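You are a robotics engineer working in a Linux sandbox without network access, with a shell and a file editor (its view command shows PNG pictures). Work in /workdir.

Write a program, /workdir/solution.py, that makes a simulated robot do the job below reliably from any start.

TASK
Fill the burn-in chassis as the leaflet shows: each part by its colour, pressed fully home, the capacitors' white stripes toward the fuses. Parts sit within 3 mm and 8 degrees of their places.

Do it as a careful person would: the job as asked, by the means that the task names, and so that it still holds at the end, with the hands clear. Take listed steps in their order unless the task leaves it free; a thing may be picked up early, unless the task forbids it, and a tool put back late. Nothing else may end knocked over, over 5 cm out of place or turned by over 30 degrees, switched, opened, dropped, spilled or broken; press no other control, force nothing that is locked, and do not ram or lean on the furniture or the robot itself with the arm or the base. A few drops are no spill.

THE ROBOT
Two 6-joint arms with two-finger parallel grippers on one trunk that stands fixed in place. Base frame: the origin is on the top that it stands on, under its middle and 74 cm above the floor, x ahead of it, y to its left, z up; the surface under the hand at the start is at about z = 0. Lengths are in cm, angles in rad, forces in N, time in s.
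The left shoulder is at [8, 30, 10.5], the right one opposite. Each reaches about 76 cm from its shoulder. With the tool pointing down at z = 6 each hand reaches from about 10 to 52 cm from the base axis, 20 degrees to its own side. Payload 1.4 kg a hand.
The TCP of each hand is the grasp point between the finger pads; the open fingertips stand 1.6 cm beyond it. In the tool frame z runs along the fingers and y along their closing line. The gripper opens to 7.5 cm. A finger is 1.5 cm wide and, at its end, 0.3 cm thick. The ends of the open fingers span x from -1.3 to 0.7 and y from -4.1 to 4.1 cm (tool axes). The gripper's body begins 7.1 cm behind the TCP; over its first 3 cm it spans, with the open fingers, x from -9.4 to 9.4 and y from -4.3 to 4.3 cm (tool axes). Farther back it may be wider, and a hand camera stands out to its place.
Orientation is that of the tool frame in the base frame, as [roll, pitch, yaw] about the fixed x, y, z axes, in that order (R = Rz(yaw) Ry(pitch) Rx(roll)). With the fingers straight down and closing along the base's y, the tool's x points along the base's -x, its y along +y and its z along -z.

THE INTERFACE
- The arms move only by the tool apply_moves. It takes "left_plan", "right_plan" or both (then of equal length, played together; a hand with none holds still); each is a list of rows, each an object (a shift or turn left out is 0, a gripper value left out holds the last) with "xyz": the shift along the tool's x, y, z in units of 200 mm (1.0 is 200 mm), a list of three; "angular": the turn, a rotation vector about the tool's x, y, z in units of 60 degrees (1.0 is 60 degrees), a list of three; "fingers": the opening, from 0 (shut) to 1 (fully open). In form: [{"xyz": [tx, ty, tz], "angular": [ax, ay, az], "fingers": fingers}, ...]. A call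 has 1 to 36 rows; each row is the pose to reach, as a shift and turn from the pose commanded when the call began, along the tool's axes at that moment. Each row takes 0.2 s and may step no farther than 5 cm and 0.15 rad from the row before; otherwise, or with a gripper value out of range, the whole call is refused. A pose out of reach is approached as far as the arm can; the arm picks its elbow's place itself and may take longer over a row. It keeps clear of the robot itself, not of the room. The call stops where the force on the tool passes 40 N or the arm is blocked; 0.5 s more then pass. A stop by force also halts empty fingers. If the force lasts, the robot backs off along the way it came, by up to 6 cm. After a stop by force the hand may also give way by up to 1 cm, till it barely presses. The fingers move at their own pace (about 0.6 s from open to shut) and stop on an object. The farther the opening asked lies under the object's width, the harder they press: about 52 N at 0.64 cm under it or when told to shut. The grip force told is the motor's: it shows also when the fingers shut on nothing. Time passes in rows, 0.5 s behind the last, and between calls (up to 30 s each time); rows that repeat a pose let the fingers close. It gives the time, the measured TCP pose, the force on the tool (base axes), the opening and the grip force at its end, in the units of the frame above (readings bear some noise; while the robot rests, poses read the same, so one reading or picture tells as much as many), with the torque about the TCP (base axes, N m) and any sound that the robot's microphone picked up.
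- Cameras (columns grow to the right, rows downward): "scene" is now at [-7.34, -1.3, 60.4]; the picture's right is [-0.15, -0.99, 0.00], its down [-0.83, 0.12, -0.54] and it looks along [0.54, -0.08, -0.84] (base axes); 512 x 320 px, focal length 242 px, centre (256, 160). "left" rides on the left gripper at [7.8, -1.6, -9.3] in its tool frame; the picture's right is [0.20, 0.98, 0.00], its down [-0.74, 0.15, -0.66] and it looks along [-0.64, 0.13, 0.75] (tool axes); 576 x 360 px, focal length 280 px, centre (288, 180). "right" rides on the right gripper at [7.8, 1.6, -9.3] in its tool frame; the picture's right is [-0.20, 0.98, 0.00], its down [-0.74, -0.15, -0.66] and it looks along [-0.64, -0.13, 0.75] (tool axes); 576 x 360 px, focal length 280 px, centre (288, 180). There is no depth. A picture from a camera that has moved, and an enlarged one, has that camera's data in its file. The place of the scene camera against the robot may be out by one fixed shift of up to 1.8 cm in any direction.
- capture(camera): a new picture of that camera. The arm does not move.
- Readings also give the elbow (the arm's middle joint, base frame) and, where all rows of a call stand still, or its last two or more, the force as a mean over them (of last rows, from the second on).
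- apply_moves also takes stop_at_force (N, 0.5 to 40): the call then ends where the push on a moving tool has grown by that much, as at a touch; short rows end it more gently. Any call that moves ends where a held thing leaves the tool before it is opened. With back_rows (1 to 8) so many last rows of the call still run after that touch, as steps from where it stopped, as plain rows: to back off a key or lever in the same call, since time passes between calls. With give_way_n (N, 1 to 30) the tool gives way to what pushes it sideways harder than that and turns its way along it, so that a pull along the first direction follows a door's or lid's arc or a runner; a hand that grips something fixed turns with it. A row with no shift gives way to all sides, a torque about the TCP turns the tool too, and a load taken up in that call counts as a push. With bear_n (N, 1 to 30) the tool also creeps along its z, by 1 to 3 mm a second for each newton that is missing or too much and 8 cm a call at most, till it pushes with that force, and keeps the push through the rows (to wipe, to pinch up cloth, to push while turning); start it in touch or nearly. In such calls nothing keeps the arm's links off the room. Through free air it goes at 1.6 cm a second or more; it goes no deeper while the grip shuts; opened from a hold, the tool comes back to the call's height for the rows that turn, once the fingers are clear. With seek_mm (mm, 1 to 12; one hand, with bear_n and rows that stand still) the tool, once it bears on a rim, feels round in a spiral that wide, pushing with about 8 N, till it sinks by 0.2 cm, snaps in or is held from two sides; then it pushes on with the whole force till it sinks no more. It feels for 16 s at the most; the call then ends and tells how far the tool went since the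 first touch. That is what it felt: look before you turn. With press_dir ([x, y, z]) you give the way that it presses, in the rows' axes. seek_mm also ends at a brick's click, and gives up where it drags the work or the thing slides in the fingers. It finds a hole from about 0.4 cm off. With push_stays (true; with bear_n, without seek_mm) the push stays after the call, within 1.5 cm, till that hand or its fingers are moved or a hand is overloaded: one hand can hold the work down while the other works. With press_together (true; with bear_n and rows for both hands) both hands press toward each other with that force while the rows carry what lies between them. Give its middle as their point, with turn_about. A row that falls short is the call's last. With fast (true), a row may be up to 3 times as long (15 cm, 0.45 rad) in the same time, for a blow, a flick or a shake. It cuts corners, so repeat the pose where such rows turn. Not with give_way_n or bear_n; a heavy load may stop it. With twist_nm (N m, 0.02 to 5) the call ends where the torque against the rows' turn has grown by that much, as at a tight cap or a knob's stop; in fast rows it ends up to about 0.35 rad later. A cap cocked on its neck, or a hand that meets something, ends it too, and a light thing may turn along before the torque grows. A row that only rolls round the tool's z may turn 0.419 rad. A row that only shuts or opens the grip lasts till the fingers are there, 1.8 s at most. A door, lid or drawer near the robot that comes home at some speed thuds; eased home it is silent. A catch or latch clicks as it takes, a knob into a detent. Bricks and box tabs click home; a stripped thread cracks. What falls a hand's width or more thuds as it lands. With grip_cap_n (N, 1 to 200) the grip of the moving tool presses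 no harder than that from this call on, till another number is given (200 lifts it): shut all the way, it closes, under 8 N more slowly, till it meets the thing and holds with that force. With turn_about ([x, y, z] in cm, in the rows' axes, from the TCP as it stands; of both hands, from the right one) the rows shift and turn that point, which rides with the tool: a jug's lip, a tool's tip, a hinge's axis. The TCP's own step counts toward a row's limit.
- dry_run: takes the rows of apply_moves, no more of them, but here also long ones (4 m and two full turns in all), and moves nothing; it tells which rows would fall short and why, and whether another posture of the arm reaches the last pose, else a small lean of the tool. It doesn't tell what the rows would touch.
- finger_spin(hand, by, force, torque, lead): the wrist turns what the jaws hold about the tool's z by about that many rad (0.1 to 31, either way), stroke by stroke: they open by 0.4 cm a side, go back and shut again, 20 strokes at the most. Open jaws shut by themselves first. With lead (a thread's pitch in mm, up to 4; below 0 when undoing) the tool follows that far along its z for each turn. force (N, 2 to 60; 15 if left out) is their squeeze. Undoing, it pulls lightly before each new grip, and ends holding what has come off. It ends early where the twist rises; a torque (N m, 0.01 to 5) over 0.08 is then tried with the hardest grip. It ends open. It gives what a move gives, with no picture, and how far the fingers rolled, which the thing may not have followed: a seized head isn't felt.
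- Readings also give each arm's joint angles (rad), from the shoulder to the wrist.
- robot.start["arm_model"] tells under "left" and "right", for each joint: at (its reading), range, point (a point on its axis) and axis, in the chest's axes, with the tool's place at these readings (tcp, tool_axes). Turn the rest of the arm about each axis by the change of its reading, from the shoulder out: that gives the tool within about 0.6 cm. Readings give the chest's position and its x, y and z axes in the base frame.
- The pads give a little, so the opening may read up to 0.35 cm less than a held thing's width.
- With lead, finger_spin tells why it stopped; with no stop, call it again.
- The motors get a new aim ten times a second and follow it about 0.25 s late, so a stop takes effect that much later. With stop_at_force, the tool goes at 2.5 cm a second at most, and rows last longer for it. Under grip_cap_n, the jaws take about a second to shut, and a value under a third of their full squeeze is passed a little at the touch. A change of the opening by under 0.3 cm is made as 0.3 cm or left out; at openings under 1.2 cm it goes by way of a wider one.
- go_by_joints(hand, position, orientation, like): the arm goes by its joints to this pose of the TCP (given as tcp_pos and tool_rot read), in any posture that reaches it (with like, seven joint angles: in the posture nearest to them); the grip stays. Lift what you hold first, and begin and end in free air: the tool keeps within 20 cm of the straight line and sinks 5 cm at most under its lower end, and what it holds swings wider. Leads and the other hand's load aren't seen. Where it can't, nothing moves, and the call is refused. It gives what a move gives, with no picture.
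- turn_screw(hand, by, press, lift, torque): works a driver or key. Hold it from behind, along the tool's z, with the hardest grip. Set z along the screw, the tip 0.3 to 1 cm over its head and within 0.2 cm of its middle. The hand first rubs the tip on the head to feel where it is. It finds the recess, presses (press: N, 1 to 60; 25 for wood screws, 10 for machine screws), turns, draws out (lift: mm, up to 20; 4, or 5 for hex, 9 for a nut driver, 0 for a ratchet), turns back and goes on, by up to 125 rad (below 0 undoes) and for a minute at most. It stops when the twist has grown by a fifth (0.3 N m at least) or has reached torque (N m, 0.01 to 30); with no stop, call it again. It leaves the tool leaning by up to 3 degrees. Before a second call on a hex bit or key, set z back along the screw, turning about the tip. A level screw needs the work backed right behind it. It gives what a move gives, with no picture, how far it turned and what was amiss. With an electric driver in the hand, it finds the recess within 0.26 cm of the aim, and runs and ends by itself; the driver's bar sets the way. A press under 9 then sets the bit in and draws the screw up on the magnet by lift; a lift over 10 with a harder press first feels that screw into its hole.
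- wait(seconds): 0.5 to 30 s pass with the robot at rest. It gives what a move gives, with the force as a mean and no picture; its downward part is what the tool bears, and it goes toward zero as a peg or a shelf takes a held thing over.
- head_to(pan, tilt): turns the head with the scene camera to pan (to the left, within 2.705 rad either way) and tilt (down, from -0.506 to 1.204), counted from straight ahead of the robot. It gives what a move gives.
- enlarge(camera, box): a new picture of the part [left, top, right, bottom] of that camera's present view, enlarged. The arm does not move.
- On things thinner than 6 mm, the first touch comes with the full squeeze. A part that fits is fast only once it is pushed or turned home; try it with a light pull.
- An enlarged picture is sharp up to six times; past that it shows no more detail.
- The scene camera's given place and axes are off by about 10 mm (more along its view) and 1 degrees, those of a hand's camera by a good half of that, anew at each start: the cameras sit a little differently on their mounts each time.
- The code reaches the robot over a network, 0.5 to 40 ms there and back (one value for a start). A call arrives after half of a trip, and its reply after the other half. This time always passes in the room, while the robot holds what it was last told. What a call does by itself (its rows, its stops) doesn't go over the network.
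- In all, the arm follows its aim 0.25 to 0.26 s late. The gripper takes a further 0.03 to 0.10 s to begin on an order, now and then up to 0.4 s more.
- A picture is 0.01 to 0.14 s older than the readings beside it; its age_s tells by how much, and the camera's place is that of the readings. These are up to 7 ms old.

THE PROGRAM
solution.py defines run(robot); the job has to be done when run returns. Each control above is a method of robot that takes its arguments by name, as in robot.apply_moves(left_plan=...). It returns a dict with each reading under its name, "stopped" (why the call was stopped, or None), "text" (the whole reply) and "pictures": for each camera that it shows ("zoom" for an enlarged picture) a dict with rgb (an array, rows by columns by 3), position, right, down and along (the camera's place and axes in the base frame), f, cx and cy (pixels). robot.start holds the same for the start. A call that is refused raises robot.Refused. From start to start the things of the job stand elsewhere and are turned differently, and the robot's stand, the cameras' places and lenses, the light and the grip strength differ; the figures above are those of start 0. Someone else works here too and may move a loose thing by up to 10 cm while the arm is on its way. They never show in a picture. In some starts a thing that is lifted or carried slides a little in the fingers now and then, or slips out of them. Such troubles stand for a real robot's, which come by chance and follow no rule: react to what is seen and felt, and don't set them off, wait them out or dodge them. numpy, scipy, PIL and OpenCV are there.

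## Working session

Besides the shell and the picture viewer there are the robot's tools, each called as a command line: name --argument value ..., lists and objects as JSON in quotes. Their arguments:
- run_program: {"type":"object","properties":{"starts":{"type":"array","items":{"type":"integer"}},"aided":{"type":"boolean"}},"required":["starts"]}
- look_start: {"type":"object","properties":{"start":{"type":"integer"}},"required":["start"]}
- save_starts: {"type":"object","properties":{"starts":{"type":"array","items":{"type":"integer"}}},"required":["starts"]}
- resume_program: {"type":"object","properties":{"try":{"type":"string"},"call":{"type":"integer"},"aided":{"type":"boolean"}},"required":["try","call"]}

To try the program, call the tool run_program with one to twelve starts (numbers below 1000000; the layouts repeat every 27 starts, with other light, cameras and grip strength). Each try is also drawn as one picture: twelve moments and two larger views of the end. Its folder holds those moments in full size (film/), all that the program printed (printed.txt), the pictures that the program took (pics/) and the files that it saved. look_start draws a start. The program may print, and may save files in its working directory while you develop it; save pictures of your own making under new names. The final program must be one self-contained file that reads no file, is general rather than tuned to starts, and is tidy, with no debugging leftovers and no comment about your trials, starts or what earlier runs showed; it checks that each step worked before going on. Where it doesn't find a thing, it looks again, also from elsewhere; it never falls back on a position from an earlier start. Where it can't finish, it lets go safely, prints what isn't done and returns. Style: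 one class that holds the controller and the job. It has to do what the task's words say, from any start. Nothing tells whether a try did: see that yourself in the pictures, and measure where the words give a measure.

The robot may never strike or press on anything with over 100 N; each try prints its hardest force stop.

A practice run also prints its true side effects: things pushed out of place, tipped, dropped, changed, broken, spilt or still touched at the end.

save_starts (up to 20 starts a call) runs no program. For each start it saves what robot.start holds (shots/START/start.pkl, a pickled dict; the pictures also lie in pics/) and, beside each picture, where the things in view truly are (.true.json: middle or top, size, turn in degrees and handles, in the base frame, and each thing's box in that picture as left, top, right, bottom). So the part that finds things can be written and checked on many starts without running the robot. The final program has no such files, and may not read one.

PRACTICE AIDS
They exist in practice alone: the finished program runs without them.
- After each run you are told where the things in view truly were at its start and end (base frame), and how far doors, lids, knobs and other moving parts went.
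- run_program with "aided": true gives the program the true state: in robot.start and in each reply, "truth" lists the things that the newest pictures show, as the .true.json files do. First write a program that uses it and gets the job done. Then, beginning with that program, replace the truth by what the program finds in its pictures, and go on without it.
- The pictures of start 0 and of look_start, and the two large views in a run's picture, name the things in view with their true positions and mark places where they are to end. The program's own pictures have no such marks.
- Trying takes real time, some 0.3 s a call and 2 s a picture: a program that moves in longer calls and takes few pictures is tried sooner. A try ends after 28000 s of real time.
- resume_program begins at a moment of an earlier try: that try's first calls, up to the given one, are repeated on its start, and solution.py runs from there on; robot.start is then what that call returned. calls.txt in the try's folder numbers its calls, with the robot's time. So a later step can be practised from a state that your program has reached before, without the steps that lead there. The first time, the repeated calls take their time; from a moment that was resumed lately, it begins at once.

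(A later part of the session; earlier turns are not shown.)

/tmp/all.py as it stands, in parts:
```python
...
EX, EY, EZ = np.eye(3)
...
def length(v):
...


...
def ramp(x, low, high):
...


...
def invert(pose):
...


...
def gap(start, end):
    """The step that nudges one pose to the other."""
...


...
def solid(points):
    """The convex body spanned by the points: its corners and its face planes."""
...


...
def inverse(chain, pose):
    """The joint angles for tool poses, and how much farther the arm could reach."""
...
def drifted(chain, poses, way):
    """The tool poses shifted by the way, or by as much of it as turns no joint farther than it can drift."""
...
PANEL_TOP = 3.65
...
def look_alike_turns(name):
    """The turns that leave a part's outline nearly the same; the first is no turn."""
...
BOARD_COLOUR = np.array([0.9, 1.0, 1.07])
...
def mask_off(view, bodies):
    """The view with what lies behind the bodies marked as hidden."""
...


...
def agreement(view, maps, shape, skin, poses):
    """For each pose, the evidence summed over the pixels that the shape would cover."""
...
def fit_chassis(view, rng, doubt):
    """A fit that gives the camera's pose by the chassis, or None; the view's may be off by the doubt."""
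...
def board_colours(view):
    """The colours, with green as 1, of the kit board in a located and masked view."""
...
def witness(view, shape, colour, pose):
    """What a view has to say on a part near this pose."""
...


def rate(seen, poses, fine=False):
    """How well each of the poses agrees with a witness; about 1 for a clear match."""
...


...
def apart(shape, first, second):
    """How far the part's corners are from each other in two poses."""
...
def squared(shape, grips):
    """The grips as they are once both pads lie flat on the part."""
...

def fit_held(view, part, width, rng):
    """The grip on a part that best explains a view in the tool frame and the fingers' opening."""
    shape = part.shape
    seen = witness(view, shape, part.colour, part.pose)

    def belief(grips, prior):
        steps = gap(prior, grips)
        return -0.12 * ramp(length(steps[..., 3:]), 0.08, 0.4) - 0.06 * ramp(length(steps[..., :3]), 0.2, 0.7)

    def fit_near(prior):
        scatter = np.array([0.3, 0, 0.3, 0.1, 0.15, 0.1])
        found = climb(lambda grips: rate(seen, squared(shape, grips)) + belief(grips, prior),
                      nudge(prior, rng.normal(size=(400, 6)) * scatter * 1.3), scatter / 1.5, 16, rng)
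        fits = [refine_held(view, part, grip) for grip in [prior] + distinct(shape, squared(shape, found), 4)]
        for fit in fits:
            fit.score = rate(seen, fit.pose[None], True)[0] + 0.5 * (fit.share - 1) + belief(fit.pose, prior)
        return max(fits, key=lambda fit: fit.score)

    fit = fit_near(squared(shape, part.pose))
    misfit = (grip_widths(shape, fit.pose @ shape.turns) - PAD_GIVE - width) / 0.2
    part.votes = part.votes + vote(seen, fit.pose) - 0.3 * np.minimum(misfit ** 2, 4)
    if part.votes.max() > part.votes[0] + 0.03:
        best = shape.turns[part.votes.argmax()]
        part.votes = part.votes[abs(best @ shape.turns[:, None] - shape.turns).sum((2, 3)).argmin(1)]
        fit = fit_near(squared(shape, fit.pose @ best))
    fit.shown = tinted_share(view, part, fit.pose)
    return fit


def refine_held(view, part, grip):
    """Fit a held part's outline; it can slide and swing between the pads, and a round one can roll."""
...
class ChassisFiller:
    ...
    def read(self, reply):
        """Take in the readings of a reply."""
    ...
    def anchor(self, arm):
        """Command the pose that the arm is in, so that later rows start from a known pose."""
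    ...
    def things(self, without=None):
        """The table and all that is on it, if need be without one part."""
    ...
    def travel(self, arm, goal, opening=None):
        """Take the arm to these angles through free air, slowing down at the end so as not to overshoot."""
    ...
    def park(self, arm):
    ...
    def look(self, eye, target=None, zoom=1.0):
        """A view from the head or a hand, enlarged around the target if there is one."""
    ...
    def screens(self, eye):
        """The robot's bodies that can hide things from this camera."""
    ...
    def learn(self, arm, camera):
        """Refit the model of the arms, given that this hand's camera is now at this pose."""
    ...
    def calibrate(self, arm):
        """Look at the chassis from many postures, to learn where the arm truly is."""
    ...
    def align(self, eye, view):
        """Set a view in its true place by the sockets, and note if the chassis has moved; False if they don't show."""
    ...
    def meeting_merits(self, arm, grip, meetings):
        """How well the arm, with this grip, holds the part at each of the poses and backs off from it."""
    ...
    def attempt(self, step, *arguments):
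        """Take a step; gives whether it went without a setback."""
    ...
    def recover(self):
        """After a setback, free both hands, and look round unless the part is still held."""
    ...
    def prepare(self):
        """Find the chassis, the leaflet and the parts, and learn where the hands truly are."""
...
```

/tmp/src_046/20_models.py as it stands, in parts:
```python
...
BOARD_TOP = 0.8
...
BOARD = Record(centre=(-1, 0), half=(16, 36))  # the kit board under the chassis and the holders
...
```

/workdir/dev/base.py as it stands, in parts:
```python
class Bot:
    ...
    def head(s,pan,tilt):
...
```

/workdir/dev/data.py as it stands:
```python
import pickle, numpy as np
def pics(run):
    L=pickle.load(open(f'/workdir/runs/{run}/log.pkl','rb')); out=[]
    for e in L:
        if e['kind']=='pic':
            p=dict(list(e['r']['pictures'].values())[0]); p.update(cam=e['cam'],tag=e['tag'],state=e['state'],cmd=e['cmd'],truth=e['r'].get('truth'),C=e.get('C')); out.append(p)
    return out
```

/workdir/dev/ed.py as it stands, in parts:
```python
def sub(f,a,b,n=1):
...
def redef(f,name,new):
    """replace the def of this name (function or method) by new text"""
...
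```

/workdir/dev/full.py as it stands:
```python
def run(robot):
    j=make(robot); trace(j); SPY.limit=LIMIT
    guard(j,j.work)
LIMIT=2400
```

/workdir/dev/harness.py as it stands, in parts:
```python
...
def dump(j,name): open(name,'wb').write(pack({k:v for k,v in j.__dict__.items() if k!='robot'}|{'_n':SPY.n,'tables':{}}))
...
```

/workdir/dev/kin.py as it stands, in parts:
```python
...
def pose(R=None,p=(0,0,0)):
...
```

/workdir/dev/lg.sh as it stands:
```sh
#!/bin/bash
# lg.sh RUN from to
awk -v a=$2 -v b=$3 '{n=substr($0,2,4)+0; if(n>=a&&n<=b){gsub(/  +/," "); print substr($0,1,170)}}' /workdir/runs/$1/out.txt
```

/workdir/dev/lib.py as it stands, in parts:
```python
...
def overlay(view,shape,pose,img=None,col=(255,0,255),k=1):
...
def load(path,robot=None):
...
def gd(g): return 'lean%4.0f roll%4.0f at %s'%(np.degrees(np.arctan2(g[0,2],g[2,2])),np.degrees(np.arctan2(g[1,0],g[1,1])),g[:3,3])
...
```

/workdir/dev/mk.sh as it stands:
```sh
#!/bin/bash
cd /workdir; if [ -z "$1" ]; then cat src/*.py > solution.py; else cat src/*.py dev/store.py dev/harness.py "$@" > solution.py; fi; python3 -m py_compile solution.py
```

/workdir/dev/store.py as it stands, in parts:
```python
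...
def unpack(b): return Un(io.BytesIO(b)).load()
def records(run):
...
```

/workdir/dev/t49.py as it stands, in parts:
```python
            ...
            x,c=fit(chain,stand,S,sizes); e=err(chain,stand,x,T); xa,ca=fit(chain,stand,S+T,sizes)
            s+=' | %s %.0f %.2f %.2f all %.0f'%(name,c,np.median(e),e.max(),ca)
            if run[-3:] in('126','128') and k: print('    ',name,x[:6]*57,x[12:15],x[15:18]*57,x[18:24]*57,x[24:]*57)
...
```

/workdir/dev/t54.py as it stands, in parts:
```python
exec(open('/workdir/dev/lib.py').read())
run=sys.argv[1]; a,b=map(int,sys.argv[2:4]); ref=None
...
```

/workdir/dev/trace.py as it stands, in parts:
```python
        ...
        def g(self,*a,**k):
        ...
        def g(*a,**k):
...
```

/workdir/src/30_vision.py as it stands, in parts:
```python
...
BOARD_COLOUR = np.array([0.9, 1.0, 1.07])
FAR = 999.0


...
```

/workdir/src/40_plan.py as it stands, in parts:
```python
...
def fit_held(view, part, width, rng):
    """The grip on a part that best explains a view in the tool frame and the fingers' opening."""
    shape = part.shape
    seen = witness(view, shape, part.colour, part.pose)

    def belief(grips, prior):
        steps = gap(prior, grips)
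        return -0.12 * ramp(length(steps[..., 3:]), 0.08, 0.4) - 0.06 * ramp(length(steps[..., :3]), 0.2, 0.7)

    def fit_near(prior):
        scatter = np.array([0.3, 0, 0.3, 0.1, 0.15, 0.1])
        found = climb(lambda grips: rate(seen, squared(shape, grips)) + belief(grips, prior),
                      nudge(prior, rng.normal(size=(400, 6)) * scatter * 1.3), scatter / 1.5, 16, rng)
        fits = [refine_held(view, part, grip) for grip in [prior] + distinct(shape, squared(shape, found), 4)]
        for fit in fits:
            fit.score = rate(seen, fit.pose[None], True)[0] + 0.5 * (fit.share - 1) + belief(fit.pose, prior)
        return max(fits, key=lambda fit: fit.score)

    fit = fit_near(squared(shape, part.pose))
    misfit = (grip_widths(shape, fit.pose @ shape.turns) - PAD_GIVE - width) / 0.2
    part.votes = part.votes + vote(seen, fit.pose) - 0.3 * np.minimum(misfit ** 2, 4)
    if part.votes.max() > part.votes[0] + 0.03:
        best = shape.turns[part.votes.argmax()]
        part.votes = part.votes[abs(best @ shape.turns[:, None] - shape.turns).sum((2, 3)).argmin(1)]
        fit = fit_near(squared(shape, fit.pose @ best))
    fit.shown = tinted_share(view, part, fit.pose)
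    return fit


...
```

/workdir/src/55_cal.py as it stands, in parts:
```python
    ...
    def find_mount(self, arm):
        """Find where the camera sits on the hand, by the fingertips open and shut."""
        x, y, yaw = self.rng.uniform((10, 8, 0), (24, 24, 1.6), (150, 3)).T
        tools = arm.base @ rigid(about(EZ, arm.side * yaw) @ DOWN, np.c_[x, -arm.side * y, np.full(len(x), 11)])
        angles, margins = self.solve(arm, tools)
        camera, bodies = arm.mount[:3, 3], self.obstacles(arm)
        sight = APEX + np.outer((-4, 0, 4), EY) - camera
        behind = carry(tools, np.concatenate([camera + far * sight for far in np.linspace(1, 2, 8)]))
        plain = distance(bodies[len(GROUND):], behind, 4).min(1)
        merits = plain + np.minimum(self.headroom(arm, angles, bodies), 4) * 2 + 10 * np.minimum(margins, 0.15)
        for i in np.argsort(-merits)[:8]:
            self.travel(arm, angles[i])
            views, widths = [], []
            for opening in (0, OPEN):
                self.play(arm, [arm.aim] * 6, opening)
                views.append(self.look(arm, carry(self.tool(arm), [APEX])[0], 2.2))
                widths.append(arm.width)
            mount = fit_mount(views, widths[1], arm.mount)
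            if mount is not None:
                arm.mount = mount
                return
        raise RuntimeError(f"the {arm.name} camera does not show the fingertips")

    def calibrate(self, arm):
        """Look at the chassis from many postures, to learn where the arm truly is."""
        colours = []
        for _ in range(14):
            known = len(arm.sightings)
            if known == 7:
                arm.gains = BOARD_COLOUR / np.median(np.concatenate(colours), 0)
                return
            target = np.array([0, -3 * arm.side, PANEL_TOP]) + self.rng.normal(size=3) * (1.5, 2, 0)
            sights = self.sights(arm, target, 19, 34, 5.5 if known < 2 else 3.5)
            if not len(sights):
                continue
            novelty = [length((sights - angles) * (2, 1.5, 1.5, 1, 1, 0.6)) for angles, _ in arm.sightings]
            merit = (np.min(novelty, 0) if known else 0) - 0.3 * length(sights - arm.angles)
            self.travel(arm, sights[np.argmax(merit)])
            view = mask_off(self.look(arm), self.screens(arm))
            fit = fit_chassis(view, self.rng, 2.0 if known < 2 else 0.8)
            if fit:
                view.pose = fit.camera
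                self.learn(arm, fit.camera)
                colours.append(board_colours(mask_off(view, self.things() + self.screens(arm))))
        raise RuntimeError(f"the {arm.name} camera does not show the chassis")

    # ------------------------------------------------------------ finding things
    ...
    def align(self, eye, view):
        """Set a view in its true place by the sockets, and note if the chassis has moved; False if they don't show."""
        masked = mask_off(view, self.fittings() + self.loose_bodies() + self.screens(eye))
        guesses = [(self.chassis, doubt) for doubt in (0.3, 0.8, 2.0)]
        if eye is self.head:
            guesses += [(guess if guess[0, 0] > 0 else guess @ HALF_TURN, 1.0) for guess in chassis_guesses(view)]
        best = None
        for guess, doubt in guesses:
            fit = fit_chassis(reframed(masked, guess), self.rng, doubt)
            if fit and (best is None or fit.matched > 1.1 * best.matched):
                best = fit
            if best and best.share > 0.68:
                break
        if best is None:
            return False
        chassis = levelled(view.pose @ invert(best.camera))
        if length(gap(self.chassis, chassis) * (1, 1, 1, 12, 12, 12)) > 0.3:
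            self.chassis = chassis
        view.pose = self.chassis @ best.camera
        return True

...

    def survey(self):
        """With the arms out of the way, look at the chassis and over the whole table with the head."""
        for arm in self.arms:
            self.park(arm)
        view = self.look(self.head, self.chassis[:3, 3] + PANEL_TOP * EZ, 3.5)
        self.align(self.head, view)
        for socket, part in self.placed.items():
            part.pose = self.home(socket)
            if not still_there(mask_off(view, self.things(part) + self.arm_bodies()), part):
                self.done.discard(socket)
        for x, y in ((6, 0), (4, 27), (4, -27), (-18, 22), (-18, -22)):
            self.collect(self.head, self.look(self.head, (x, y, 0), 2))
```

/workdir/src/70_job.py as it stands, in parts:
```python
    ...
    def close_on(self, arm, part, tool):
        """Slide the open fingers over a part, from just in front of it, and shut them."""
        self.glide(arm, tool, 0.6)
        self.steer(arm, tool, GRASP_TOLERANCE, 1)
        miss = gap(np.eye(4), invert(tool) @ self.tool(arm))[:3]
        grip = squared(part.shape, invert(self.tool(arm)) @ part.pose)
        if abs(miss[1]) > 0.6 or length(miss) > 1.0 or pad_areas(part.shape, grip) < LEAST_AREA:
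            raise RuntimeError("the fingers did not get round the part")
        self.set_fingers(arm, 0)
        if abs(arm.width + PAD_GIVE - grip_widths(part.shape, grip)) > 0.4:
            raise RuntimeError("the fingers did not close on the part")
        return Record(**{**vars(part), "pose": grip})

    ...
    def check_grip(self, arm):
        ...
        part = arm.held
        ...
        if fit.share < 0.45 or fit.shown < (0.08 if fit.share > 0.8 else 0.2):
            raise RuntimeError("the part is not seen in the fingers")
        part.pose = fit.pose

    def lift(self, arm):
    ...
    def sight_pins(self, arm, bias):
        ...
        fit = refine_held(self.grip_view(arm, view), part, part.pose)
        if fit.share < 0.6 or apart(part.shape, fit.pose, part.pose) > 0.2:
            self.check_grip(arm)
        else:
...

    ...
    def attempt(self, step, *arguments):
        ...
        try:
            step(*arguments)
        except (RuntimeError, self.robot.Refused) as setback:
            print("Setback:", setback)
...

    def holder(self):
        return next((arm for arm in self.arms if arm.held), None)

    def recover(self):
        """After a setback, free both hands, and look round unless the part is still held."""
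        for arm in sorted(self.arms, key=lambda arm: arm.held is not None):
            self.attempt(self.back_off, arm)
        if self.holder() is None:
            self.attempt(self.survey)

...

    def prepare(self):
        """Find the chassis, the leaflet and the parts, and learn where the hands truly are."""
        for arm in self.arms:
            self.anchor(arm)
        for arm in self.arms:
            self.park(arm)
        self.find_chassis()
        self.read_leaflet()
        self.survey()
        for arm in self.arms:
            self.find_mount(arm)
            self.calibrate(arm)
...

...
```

```bash
cd /workdir; cat > dev/t55.py <<'E'
exec(open('/workdir/dev/lib.py').read())
ims=[]
for run in sys.argv[2:]:
    last=None
    for r in records(run):
        if r[0]!='fit_held': continue
        d=unpack(r[2]); view,part,w=unpack(d['args']); sh=part.shape
        seen=witness(view,sh,part.colour,part.pose); prior=squared(sh,part.pose)
        def sc(f):
            st=gap(prior,f.pose); return rate(seen,f.pose[None],True)[0]+0.5*(f.share-1)-0.12*ramp(length(st[3:]),0.08,0.4)-0.06*ramp(length(st[:3]),0.2,0.7)
        f=refine_held(view,part,prior); g=refine_held(view,part,d['out']); g.pose=d['out']
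        same=last is not None and last[0]==round(w,0) and last[3]==sh.name and apart(sh,last[1],part.pose)<0.3
        sure=same and last[2]
        if apart(sh,f.pose,d['out'])>0.2 and sc(g)-sc(f)<0.15 and sure and not (run.endswith('116') and 1122<r[1]<1400):
            print(run,r[1],sh.name,part.colour,'| stay',gd(f.pose),'%.2f %.2f'%(f.share,sc(f)),'| run',gd(g.pose),'%.2f %.2f'%(g.share,sc(g)),flush=True)
            im=np.hstack([overlay(view,sh,f.pose),overlay(view,sh,d['out'])]); cv2.putText(im,run[9:]+' %d'%r[1],(5,25),0,.8,(255,0,255),2); ims.append(im)
        last=(round(w,0),d['out'],sure or g.share>0.8,sh.name)
pickle.dump(ims,open(sys.argv[1],'wb'))
E
R=($(ls -d runs/045_* | xargs -n1 basename)); (OMP_NUM_THREADS=1 python3 dev/t55.py /tmp/i1.pkl ${R[@]:0:6} > /tmp/o1 &  OMP_NUM_THREADS=1 python3 dev/t55.py /tmp/i2.pkl ${R[@]:6} > /tmp/o2; wait); cat /tmp/o1 /tmp/o2
```

```text
045_start108 298 capacitor blue | stay lean  71 roll 130 at [0.73 0.05 1.68] 0.74 0.57 | run lean  70 roll 148 at [0.74 0.05 1.66] 0.63 0.54
045_start116 1122 fuse blue | stay lean  13 roll -89 at [0.24 0.04 1.31] 0.68 -0.09 | run lean  27 roll -90 at [0.29 0.02 1.32] 0.53 -0.08
045_start120 186 capacitor brown | stay lean   1 roll -90 at [-0.13 -0.01  2.  ] 0.90 0.04 | run lean  -3 roll -92 at [-0.5  -0.02  2.27] 0.91 0.05
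045_start120 231 capacitor brown | stay lean 120 roll  50 at [-0.81 -0.01  1.95] 0.98 0.56 | run lean 120 roll  58 at [-0.84 -0.    1.99] 0.98 0.60
045_start120 1216 fuse blue | stay lean  18 roll  90 at [0.31 0.   1.71] 0.86 0.50 | run lean  20 roll  90 at [0.4  0.03 1.58] 0.92 0.53
045_start126 327 capacitor blue | stay lean 147 roll 150 at [-1.37  0.01  2.17] 0.96 0.49 | run lean 150 roll 148 at [-1.3   0.    2.21] 0.93 0.50
045_start127 178 capacitor brown | stay lean  28 roll -59 at [ 0.52 -0.    1.8 ] 0.85 0.18 | run lean  26 roll -57 at [0.6  0.01 1.64] 0.85 0.18
045_start127 192 capacitor brown | stay lean  28 roll -59 at [ 0.5  -0.    1.81] 0.82 0.05 | run lean  32 roll -59 at [0.51 0.01 1.73] 0.88 0.07
045_start132 622 relay orange | stay lean 145 roll  90 at [-0.65 -0.    1.29] 0.87 0.34 | run lean 150 roll  90 at [-0.62 -0.01  1.37] 0.93 0.38
045_start132 1208 fuse blue | stay lean -17 roll 180 at [-0.19 -0.    0.65] 0.80 0.73 | run lean -19 roll 180 at [0.01 0.   0.4 ] 0.82 0.76
045_start132 1244 fuse blue | stay lean -15 roll 178 at [-0.32  0.01  1.33] 0.48 0.39 | run lean -27 roll 178 at [0.02 0.   0.66] 0.73 0.54
045_start132 1280 fuse blue | stay lean -25 roll 178 at [-0.18 -0.01  1.04] 0.90 0.72 | run lean -21 roll 178 at [ 0.21 -0.02  0.67] 0.80 0.75
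045_start132 1315 fuse blue | stay lean -18 roll 179 at [-0.15 -0.04  1.15] 0.90 0.73 | run lean -21 roll 179 at [ 0.22 -0.03  0.66] 0.88 0.80
045_start132 1380 fuse blue | stay lean -26 roll 179 at [-0.12  0.    0.93] 0.85 0.67 | run lean -28 roll 179 at [ 0.01 -0.01  0.72] 0.81 0.70
```

```bash
cd /workdir; dev/lg.sh 045_start132 1180 1420 | grep -v "align\|\] err\|F \[" | cut -c1-150 | head -90; python3 - <<'E'
import pickle,cv2,numpy as np
ims=pickle.load(open('/tmp/i1.pkl','rb'))+pickle.load(open('/tmp/i2.pkl','rb'))
ims=ims[-5:-1]
cv2.imwrite('/tmp/a.png',np.vstack(ims))
E
```

```text
[1183 1850.3] closed right w 1.01 lean-150 roll 90 at [0.56 0. 1.39] miss [-0.08 0.34 0.08]
[1187 1854.2] held lean-147 roll 90 at [0.7 0.04 1.57] score 0.26 share 0.66 shown 0.78 moved 0.34
[1188 1858.9] PASS right cost 3.35
[1188 1858.9] meeting [ 1.21 -0.67 0.94 -0.49 -0.95 2.42] lean -18 roll 180 at [-0.35 0. 0.97] room 0.46
[1190 1863.0] held lean-144 roll 89 at [0.71 0.02 1.65] score 0.34 share 0.84 shown 0.77 moved 0.17
[1192 1867.9] offered [ 0.21 0.06 -0.3 -0.18 0.12 -0.03]
[1197 1874.5] closed left w 2.96 lean -18 roll 180 at [-0.34 0. 1.01] miss [-0. -0.2 0.08]
[1201 1878.3] held lean -17 roll 180 at [-0.22 0. 0.7 ] score 0.82 share 0.90 shown 0.84 moved 0.35
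[1202 1882.8] SEAT F2 left lean -17 roll 180 at [-0.22 0. 0.7 ]
[1206 1891.8] held lean -18 roll 180 at [-0.15 -0.03 0.59] score 0.89 share 0.96 shown 0.88 moved 0.15
[1206 1891.8] ** Setback: the part cannot be seated with this grip
[1208 1894.2] held lean -19 roll 180 at [0.01 0. 0.4 ] score 0.75 share 0.81 shown 0.84 moved 0.27
[1208 1894.2] PASS left cost 5.45
[1208 1894.2] meeting [-0.74 -0.43 1.11 -2.11 0.9 -0.83] lean-150 roll 90 at [0.56 0. 1.42] room 0.30
[1210 1901.9] held lean -19 roll 180 at [0. 0.02 0.41] score 0.69 share 0.86 shown 0.79 moved 0.02
[1212 1906.4] offered [ 0.24 -0.24 -0.12 0.05 -0.23 0.02]
[1218 1914.1] closed right w 0.82 lean-150 roll 90 at [0.56 0. 1.4 ] miss [0.03 0.07 0.01]
[1222 1918.0] held lean-148 roll 90 at [0.95 0.04 0.92] score 0.37 share 0.77 shown 0.83 moved 0.68
[1223 1922.3] PASS right cost 5.90
[1223 1922.3] meeting [ 1.31 -0.82 1.07 -0.74 -0.94 2.63] lean -18 roll 180 at [-0.35 0. 1.52] room 0.16
[1225 1924.2] held lean-147 roll 90 at [0.95 0.04 0.93] score 0.39 share 0.82 shown 0.82 moved 0.06
[1227 1928.5] offered [ 0.15 0.02 -0.41 -0.06 -0.36 0.29]
[1231 1934.1] closed left w 3.05 lean -18 roll 180 at [-0.32 0. 1.55] miss [-0.12 0.01 0.01]
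[1235 1938.0] held lean -16 roll 178 at [-0.42 -0.01 1.53] score 0.87 share 0.95 shown 0.88 moved 0.18
[1236 1942.6] SEAT F2 left lean -16 roll 178 at [-0.42 -0.01 1.53]
[1240 1951.2] held lean -16 roll 178 at [-0.38 -0.02 1.47] score 0.84 share 0.94 shown 0.87 moved 0.08
[1244 1953.8] held lean -27 roll 178 at [0.02 0. 0.66] score 0.54 share 0.75 shown 0.80 moved 1.03
[1265 1971.5] press (16,)
[1270 1976.5] press (26,)
[1280 1984.1] held lean -21 roll 178 at [ 0.21 -0.02 0.67] score 0.75 share 0.79 shown 0.87 moved 0.44
[1284 1986.4] held lean -28 roll 178 at [ 0. -0.01 0.74] score 0.51 share 0.74 shown 0.81 moved 0.36
[1294 1995.5] press (16,)
[1299 2000.5] press (26,)
[1315 2012.3] held lean -21 roll 179 at [ 0.22 -0.03 0.66] score 0.76 share 0.81 shown 0.87 moved 0.52
[1319 2014.7] held lean -29 roll 179 at [ 0.04 -0. 0.67] score 0.54 share 0.76 shown 0.84 moved 0.35
[1328 2023.7] press (16,)
[1333 2028.7] press (26,)
[1349 2043.0] press (16,)
[1359 2050.2] held lean -19 roll 179 at [ 0.02 -0.01 0.91] score 0.71 share 0.78 shown 0.84 moved 0.36
[1363 2052.5] held lean -27 roll 179 at [-0.01 -0.01 0.78] score 0.57 share 0.80 shown 0.80 moved 0.30
[1376 2063.7] press (16,)
[1380 2066.6] held lean -28 roll 179 at [ 0.01 -0.01 0.72] score 0.70 share 0.82 shown 0.90 moved 0.23
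[1382 2068.9] press (26,)
[1409 2091.9] press (16,)
[1412 2094.8] press (21, 27, 33)
[1419 2105.8] PRESS F2
```

View /tmp/a.png

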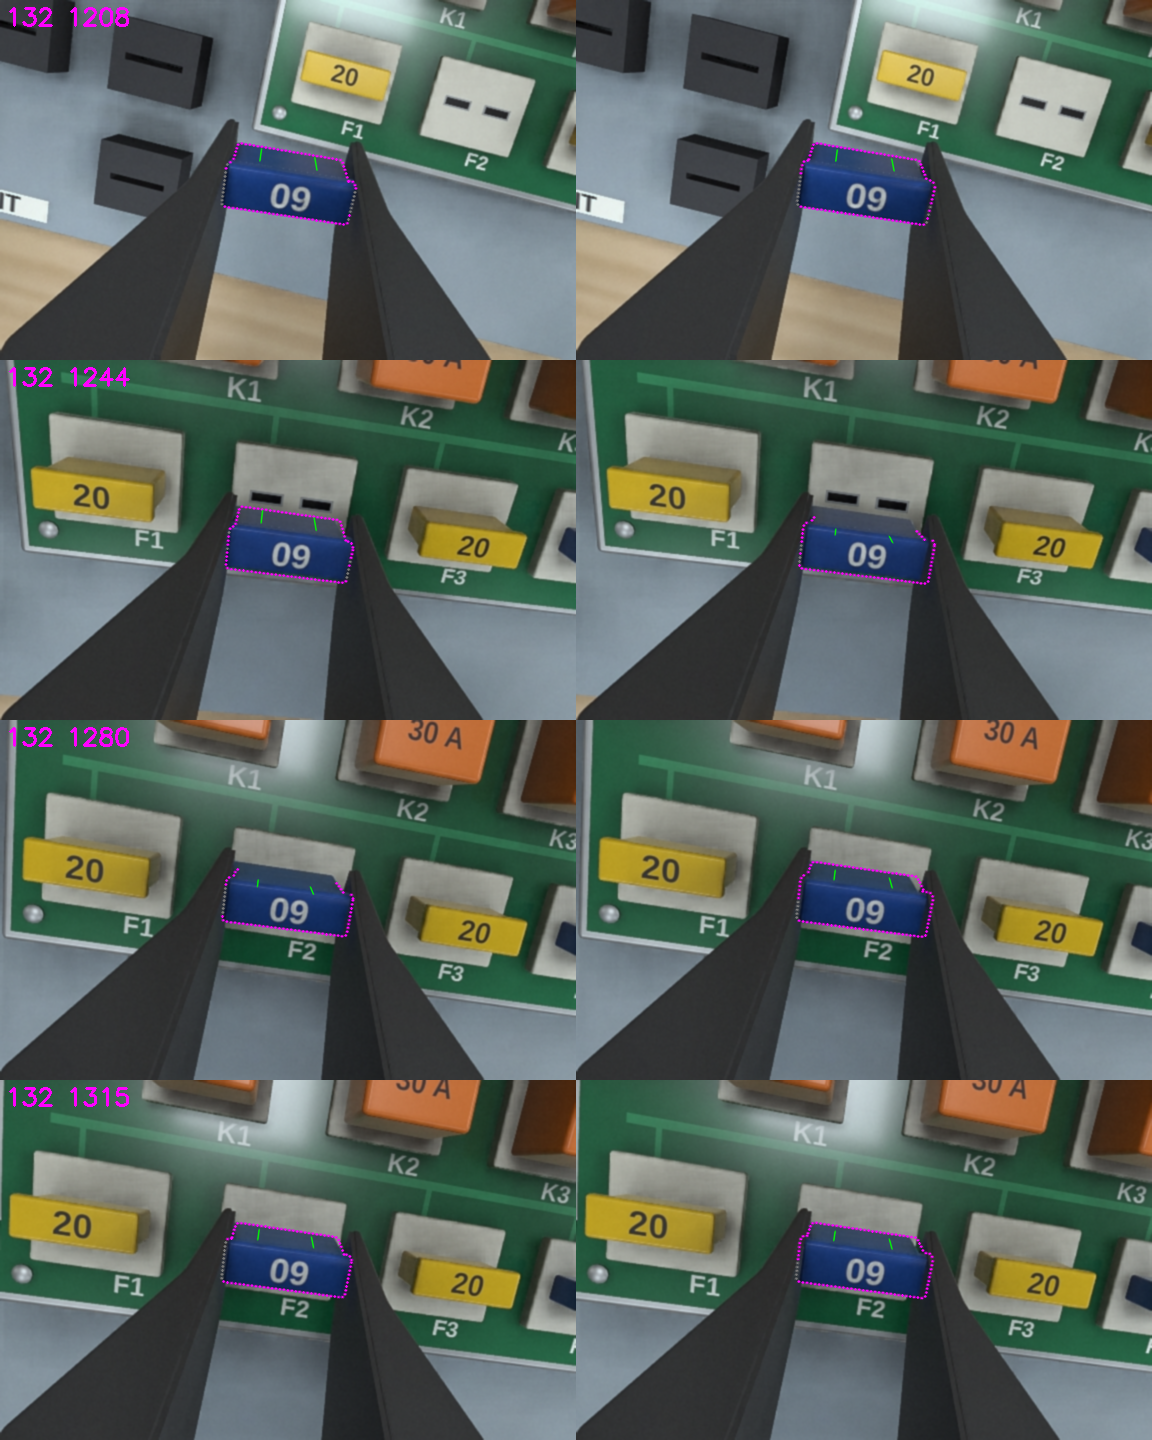

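```bash
cd /workdir; cat > /tmp/e.py <<'E'
exec(open('/workdir/dev/ed.py').read())
sub('40_plan','''    def fit_near(prior):
        scatter = np.array([0.3, 0, 0.3, 0.1, 0.15, 0.1])
''','''    def fit_near(known):
        prior, scatter = squared(shape, known), np.array([0.3, 0, 0.3, 0.1, 0.15, 0.1])
''')
sub('40_plan','''        return max(fits, key=lambda fit: fit.score)

    fit = fit_near(squared(shape, part.pose))
''','''        best = max(fits, key=lambda fit: fit.score)
        if part.settled and best.score < fits[0].score + 0.2:  # glare changes more often than a grip does
            best.pose = fits[0].pose if fits[0].share > GOOD_SHARE else known
        return best

    fit = fit_near(part.pose)
''')
sub('40_plan','fit = fit_near(squared(shape, fit.pose @ best))','fit = fit_near(fit.pose @ best)')
sub('30_vision','FAR = 999.0\n','GOOD_SHARE = 0.68  # of an outline that matches the edges in a picture, for a fit to be relied on\nFAR = 999.0\n')
sub('70_job','return Record(**{**vars(part), "pose": grip})','return Record(**{**vars(part), "pose": grip, "settled": False})')
sub('70_job','''            raise RuntimeError("the part is not seen in the fingers")
        part.pose = fit.pose
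''','''            raise RuntimeError("the part is not seen in the fingers")
        part.pose, part.settled = fit.pose, part.settled or fit.share > 0.8
''')
sub('70_job','if fit.share < 0.6 or apart(part.shape','if fit.share < GOOD_SHARE or apart(part.shape')
sub('55_cal','''            if fit and (best is None or fit.matched > 1.1 * best.matched):
                best = fit
            if best and best.share > 0.68:
''','''            if not fit or (fit.share < GOOD_SHARE and length(fit.pose[:3, 3]) > 2.5):
                continue  # a slip from one socket to the next also fits fairly well
            if best is None or fit.matched > 1.1 * best.matched:
                best = fit
            if best.share > GOOD_SHARE:
''')
sub('55_cal','''            self.travel(arm, angles[i])
            views, widths = [], []
''','''            if not self.attempt(self.travel, arm, angles[i]):
                continue
            views, widths = [], []
''')
redef('55_cal','calibrate','''    def calibrate(self, arm):
        """Look at the chassis from many postures, to learn where the arm truly is."""
        colours = []
        for _ in range(16):
            known = len(arm.sightings)
            target = np.array([0, -3 * arm.side, PANEL_TOP]) + self.rng.normal(size=3) * (1.5, 2, 0)
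            sights = self.sights(arm, target, 19, 34, 5.5 if known < 2 else 3.5)
            if not len(sights):
                continue
            novelty = [length((sights - angles) * (2, 1.5, 1.5, 1, 1, 0.6)) for angles, _ in arm.sightings]
            merit = (np.min(novelty, 0) if known else 0) - 0.3 * length(sights - arm.angles)
            if not self.attempt(self.travel, arm, sights[np.argmax(merit)]):
                continue
            view = mask_off(self.look(arm), self.screens(arm))
            if fit := fit_chassis(view, self.rng, 2.0 if known < 2 else 0.8):
                view.pose = fit.camera
                self.learn(arm, fit.camera)
                colours.append(board_colours(mask_off(view, self.things() + self.screens(arm))))
                if len(arm.sightings) >= 7:
                    arm.gains = BOARD_COLOUR / np.median(np.concatenate(colours), 0)
                    return
        raise RuntimeError(f"the {arm.name} camera does not show the chassis")
''')
sub('70_job','''    def holder(self):''','''    def insist(self, step, *arguments):
        """Take a step that the job cannot do without, up to three times."""
        if not any(self.attempt(step, *arguments) for _ in range(3)):
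            raise RuntimeError("the job cannot be begun")

    def holder(self):''')
redef('70_job','prepare','''    def prepare(self):
        """Find the chassis, the leaflet and the parts, and learn where the hands truly are."""
        for arm in self.arms:
            self.anchor(arm)
        for arm in self.arms:
            self.insist(self.park, arm)
        for step in (self.find_chassis, self.read_leaflet, self.survey):
            self.insist(step)
        for arm, step in product(self.arms, (self.find_mount, self.calibrate, self.park)):
            self.insist(step, arm)
''')
sub('55_cal','''    def survey(self):
        """With the arms out of the way, look at the chassis and over the whole table with the head."""
        for arm in self.arms:
            self.park(arm)
        view = self.look(self.head, self.chassis[:3, 3] + PANEL_TOP * EZ, 3.5)
        self.align(self.head, view)
''','''    def check_chassis(self):
        """Look with the head where the chassis stands; gives the view."""
        view = self.look(self.head, self.chassis[:3, 3] + PANEL_TOP * EZ, 3.5)
        self.align(self.head, view)
        return view

    def survey(self):
        """With the arms out of the way, look at the chassis and over the whole table with the head."""
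        for arm in self.arms:
            self.park(arm)
        view = self.check_chassis()
''')
redef('70_job','recover','''    def recover(self):
        """After a setback, free both hands and look round, only at the chassis if the part is still held."""
        for arm in sorted(self.arms, key=lambda arm: arm.held is not None):
            self.attempt(self.back_off, arm)
        self.attempt(self.check_chassis if self.holder() else self.survey)
''')
E
python3 /tmp/e.py; awk 'length>120{print FILENAME": "FNR": "length}' src/*.py; cat dev/ed.py
```

```text
src/20_models.py: 167: 130
src/30_vision.py: 118: 123
src/30_vision.py: 306: 121
src/35_find.py: 116: 121
src/50_ctl.py: 118: 122
src/60_plan.py: 219: 123
src/60_plan.py: 258: 121
def sub(f,a,b,n=1):
    f='/workdir/'+(f if '/' in f else 'src/'+f+'.py'); s=open(f).read(); assert a in s,(f,a); open(f,'w').write(s.replace(a,b,n))
def redef(f,name,new):
    """replace the def of this name (function or method) by new text"""
    import re
    f='/workdir/'+(f if '/' in f else 'src/'+f+'.py'); s=open(f).read(); m=re.search(r'^( *)def '+name+r'\(',s,re.M); assert m,(f,name)
    ind=len(m.group(1)); e=re.compile(r'\n+(?= {0,%d}\S)'%ind).search(s,m.end()); end=e.start() if e else len(s.rstrip('\n'))
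    open(f,'w').write(s[:m.start()]+new.strip('\n')+s[end:])
```

```bash
cd /workdir; awk 'length>120{print FILENAME": "FNR": "$0}' src/*.py; cat runs/045_*/out.txt | grep "Setback" | sed 's/.*Setback: //' | cut -c1-60 | sort | uniq -c | sort -rn; python3 dev/sm.py 045 | cut -c1-200
```

```text
src/20_models.py: 167:     return Record(name=name, turns=look_alike_turns(name), half=np.array(kind.half), pieces=pieces, marks=marks, body=solid(body),
src/30_vision.py: 118:     u, v = x / z * np.float32(view.f) + np.float32(view.centre[0]), y / z * np.float32(view.f) + np.float32(view.centre[1])
src/30_vision.py: 306:     return agreement(seen.view, seen.maps, seen.shape, seen.shape.fine if fine else seen.shape.coarse, poses) / seen.area
src/35_find.py: 116:             parts.append(Record(shape=shape, colour=shade, pose=fit.pose, votes=fit.votes, merit=fit.score * shape.area))
src/50_ctl.py: 118:         read, spare = inverse(arm.chain, drifted(arm.chain, invert(arm.base) @ poses[near] @ invert(arm.tip), -arm.drift))
src/60_plan.py: 219:         places = np.r_[BOARD.centre, BOARD_TOP] + self.rng.uniform(-1, 1, (6000, 3)) * np.r_[np.subtract(BOARD.half, 3), 0]
src/60_plan.py: 258:             merits = np.min([self.meeting_merits(giver, part.pose, meetings), self.meeting_merits(taker, grip, meetings),
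     17 the part does not lie as it seemed to
     12 the fingers did not get round the part
      6 the fingers did not close on the part
      5 no grip was found that seats the part
      5 a part is no longer where it was
      4 the part is not seen in the fingers
      3 the grip on the part is too weak
      3 the fingers did not get behind the part
      3 the arm fell short
      2 the part is stuck
      2 stopped in row 5 (right hand): the force on the tool passed 
      1 the sockets are not seen
      1 the pins do not find their holes
      1 the part has slid in the fingers
      1 the part does not go home
      1 the part cannot be seated with this grip
      1 stopped in row 18 (right hand): the held thing left the tool
      1 stopped in row 10 (left hand): the held thing left the tool;
== 045_start108 PICK17 PASS11 SEAT14 PRES14 DONE13 PUSH2 PUT1 [1058 1449.1] cpu 87
   !! stopped in row 18 (right hand): the held thing left the t : 445 
   stopped in row 18 (right hand): the held thing left the tool : 447 
   no grip was found that seats the part : 637 
   a part is no longer where it was : 647 
   the grip on the part is too weak : 985 
   ** All parts are home. : 1058 
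== 045_start109 PICK15 SEAT13 PRES14 DONE13 PASS16 PUSH3 PUT1 [1211 1626.2] cpu 100
   no grip was found that seats the part : 325 
   the part does not lie as it seemed to : 402 
   the part does not go home : 841 
   ** All parts are home. : 1211 
== 045_start110 PICK16 PASS15 SEAT13 PRES14 DONE13 PUSH4 [1335 1723.7] cpu 115
   !! stopped in row 7 (right hand): the force on the tool pass : 201(40) 
   the part does not lie as it seemed to : 561 
   the fingers did not get round the part : 870 
   the grip on the part is too weak : 1258 
   ** All parts are home. : 1335 
== 045_start116 PUSH13 PICK20 PASS15 SEAT15 PRES15 DONE13 [1664 2125.3] cpu 185
   the part does not lie as it seemed to : 249 273 398 422 461 502 
   !! stopped in row 7 (right hand): the force on the tool pass : 376(40) 
   the fingers did not get round the part : 492 834 
   the fingers did not get behind the part : 514 543 
   the part is not seen in the fingers : 915 1161 
   the sockets are not seen : 1326 
   ** All parts are home. : 1664 
== 045_start120 PICK17 PASS15 SEAT13 PRES13 DONE13 PUSH6 PUT1 [1258 1733.2] cpu 143
   the fingers did not close on the part : 326 
   no grip was found that seats the part : 383 
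   the part does not lie as it seemed to : 581 590 
   the fingers did not get round the part : 811 
   ** All parts are home. : 1258 
== 045_start126 PICK16 SEAT14 PRES13 DONE13 PASS13 PUSH3 [1373 1749.9] cpu 99
   the part does not lie as it seemed to : 443 
   the fingers did not get round the part : 1076 1094 
   the pins do not find their holes : 1270 
   ** All parts are home. : 1373 
== 045_start127 PICK16 PASS19 SEAT13 PRES13 DONE13 PUT2 PUSH4 [1231 1769.7] cpu 107
   no grip was found that seats the part : 227 
   the fingers did not close on the part : 609 792 808 824 
   the fingers did not get round the part : 642 777 
   ** All parts are home. : 1231 
== 045_start128 PICK20 PASS15 SEAT13 PRES13 DONE13 PUSH17 PUT1 [1433 2195.9] cpu 304
   !! stopped in row 5 (right hand): the force on the tool pass : 234(40) 238(40) 
   stopped in row 5 (right hand): the force on the tool passed  : 236 240 
   DONE C2 err [ 0.14 0.13 -0.16] : 258 
   the part has slid in the fingers : 348 
   the fingers did not close on the part : 601 
   a part is no longer where it was : 616 920 
   the part does not lie as it seemed to : 627 759 879 
   the fingers did not get behind the part : 907 
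   !! None ["right hand out of reach, approached as far as the  : 908 
   the arm fell short : 910 
   no grip was found that seats the part : 1137 
   the part is not seen in the fingers : 1157 
   ** All parts are home. : 1433 
== 045_start129 PICK16 PASS19 SEAT13 PRES15 DONE13 PUSH2 [1183 1652.2] cpu 100
   !! stopped in row 10 (left hand): the held thing left the to : 460 
   stopped in row 10 (left hand): the held thing left the tool; : 462 
   the part does not lie as it seemed to : 551 
   the fingers did not get round the part : 595 609 622 
   a part is no longer where it was : 869 
   the grip on the part is too weak : 1106 
   ** All parts are home. : 1183 
== 045_start130 PICK13 SEAT13 PRES14 DONE13 PASS14 PUSH4 [1302 1658.4] cpu 96
   ** All parts are home. : 1302 
== 045_start132 PICK18 SEAT14 PRES14 DONE13 PASS18 PUSH5 [1457 2153.4] cpu 127
   the part does not lie as it seemed to : 307 573 
   the part is not seen in the fingers : 417 
   the fingers did not get round the part : 601 
   the part is stuck : 941 1001 
   a part is no longer where it was : 1029 
   the part cannot be seated with this grip : 1206 
   ** All parts are home. : 1457 
== 045_start134  [ 66 86.2] cpu 9
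   !! None ["right hand out of reach, approached as far as the  : 63 65 
   the arm fell short : 64 66 
   ** Not done: C1, C2, C3, C4, K1, K2, K3, J1, J2, F1, F2, F3, : 66 
```

```bash
cd /workdir; sed -n 165,170p src/20_models.py; cat > /tmp/e.py <<'E'
exec(open('/workdir/dev/ed.py').read())
sub('30_vision','''    u, v = x / z * np.float32(view.f) + np.float32(view.centre[0]), y / z * np.float32(view.f) + np.float32(view.centre[1])
''','''    u, v = (side / z * np.float32(view.f) + np.float32(middle) for side, middle in zip((x, y), view.centre))
''')
sub('30_vision','''    return agreement(seen.view, seen.maps, seen.shape, seen.shape.fine if fine else seen.shape.coarse, poses) / seen.area
''','''    skin = seen.shape.fine if fine else seen.shape.coarse
    return agreement(seen.view, seen.maps, seen.shape, skin, poses) / seen.area
''')
sub('35_find','''            parts.append(Record(shape=shape, colour=shade, pose=fit.pose, votes=fit.votes, merit=fit.score * shape.area))
''','''            merit = fit.score * shape.area
            parts.append(Record(shape=shape, colour=shade, pose=fit.pose, votes=fit.votes, merit=merit))
''')
sub('50_ctl','''        read, spare = inverse(arm.chain, drifted(arm.chain, invert(arm.base) @ poses[near] @ invert(arm.tip), -arm.drift))
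''','''        local = invert(arm.base) @ poses[near] @ invert(arm.tip)
        read, spare = inverse(arm.chain, drifted(arm.chain, local, -arm.drift))
''')
sub('60_plan','''        places = np.r_[BOARD.centre, BOARD_TOP] + self.rng.uniform(-1, 1, (6000, 3)) * np.r_[np.subtract(BOARD.half, 3), 0]
''','''        extent = np.r_[np.subtract(BOARD.half, 3), 0]
        places = np.r_[BOARD.centre, BOARD_TOP] + self.rng.uniform(-1, 1, (6000, 3)) * extent
''')
sub('60_plan','''            merits = np.min([self.meeting_merits(giver, part.pose, meetings), self.meeting_merits(taker, grip, meetings),
                             0.06 * (np.min(room, 0) - 1)], 0)
''','''            merits = np.min([self.meeting_merits(giver, part.pose, meetings),
                             self.meeting_merits(taker, grip, meetings), 0.06 * (np.min(room, 0) - 1)], 0)
''')
sub('70_job','except (RuntimeError, self.robot.Refused) as setback','except (RuntimeError, ValueError, self.robot.Refused) as setback')
E
python3 /tmp/e.py; cat dev/harness.py
```

```text
    skin = part_skin(name, 1.1)
    skin = skin[skin[:, 7] <= PALE]
    return Record(name=name, turns=look_alike_turns(name), half=np.array(kind.half), pieces=pieces, marks=marks, body=solid(body),
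                  pins=solid(pins), coarse=part_skin(name, 0.42), fine=part_skin(name, 0.14),
                  probes=np.r_[body, skin[:, :3]], area=skin[:, 6].sum() / 4,
                  thin=2 * max(kind.pins[0][2:]) + 0.35, gloss=0.9 if name == "capacitor" else 0.6,


# ---- dev harness
import time,traceback,sys,os,copy,builtins
np.set_printoptions(suppress=True,linewidth=220,precision=2)
OUT=open('out.txt','w'); VIS=open('vis.pkl','wb')
class Halt(BaseException): pass
class Spy:
    def __init__(s,r): s._r=r; s.start=r.start; s.Refused=r.Refused; s.n=0; s.limit=10**6; s.last=r.start; s.t=r.start.get('time_s',0); s.truth=r.start.get('truth')
    def __getattr__(s,k):
        f=getattr(s._r,k)
        def g(**kw):
            if s.n>=s.limit: raise Halt()
            r=f(**kw); s.n+=1; s.last=r; s.t=r.get('time_s',s.t); s.truth=r.get('truth') or s.truth
            if r.get('stopped') or 'reach' in r['text'] or 'would' in r['text'] or 'sound' in r['text']: say('  !!',k,r.get('stopped'),[l[:150] for l in r['text'].split('\n') if 'row' in l and not r.get('stopped') or 'sound' in l])
            return r
        return g
SPY=None
def say(*a): builtins.print(f'[{SPY.n:4d} {SPY.t:6.1f}]',*a,file=OUT,flush=True)
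def make_view(picture,pose,gains):
    v=_make_view(picture,pose,gains); v.n=SPY.n; v.gains=gains; return v
def make(robot,state=None,runs=()):
    global SPY
    SPY=Spy(robot)
    if state is None: return ChassisFiller(SPY)
    j=restore(state,SPY,runs); SPY.n=j.__dict__.pop('_n'); return j
def dump(j,name): open(name,'wb').write(pack({k:v for k,v in j.__dict__.items() if k!='robot'}|{'_n':SPY.n,'tables':{}}))
def note(kind,**k): pickle.dump((kind,SPY.n,pack(k)),VIS); VIS.flush()
def guard(j,f):
    try: f()
    except Halt: say('HALT')
    except Exception: say(traceback.format_exc()[-1200:])
    say('cpu %.0f'%time.process_time()); dump(j,'end.pkl')
```

```bash
cd /workdir; cat > /tmp/e.py <<'E'
exec(open('/workdir/dev/ed.py').read())
sub('20_models','''    return Record(name=name, turns=look_alike_turns(name), half=np.array(kind.half), pieces=pieces, marks=marks, body=solid(body),
                  pins=solid(pins), coarse''','''    return Record(name=name, turns=look_alike_turns(name), half=np.array(kind.half), pieces=pieces, marks=marks,
                  body=solid(body), pins=solid(pins), coarse''')
E
python3 /tmp/e.py; dev/mk.sh dev/trace.py dev/full.py; rm -rf /tmp/src_047; cp -r src /tmp/src_047; awk 'length>120' src/*.py; df -h /workdir | tail -1; du -sh runs
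```

```text
/dev/vda        252G   18G   64G  22% /
16G	runs
```

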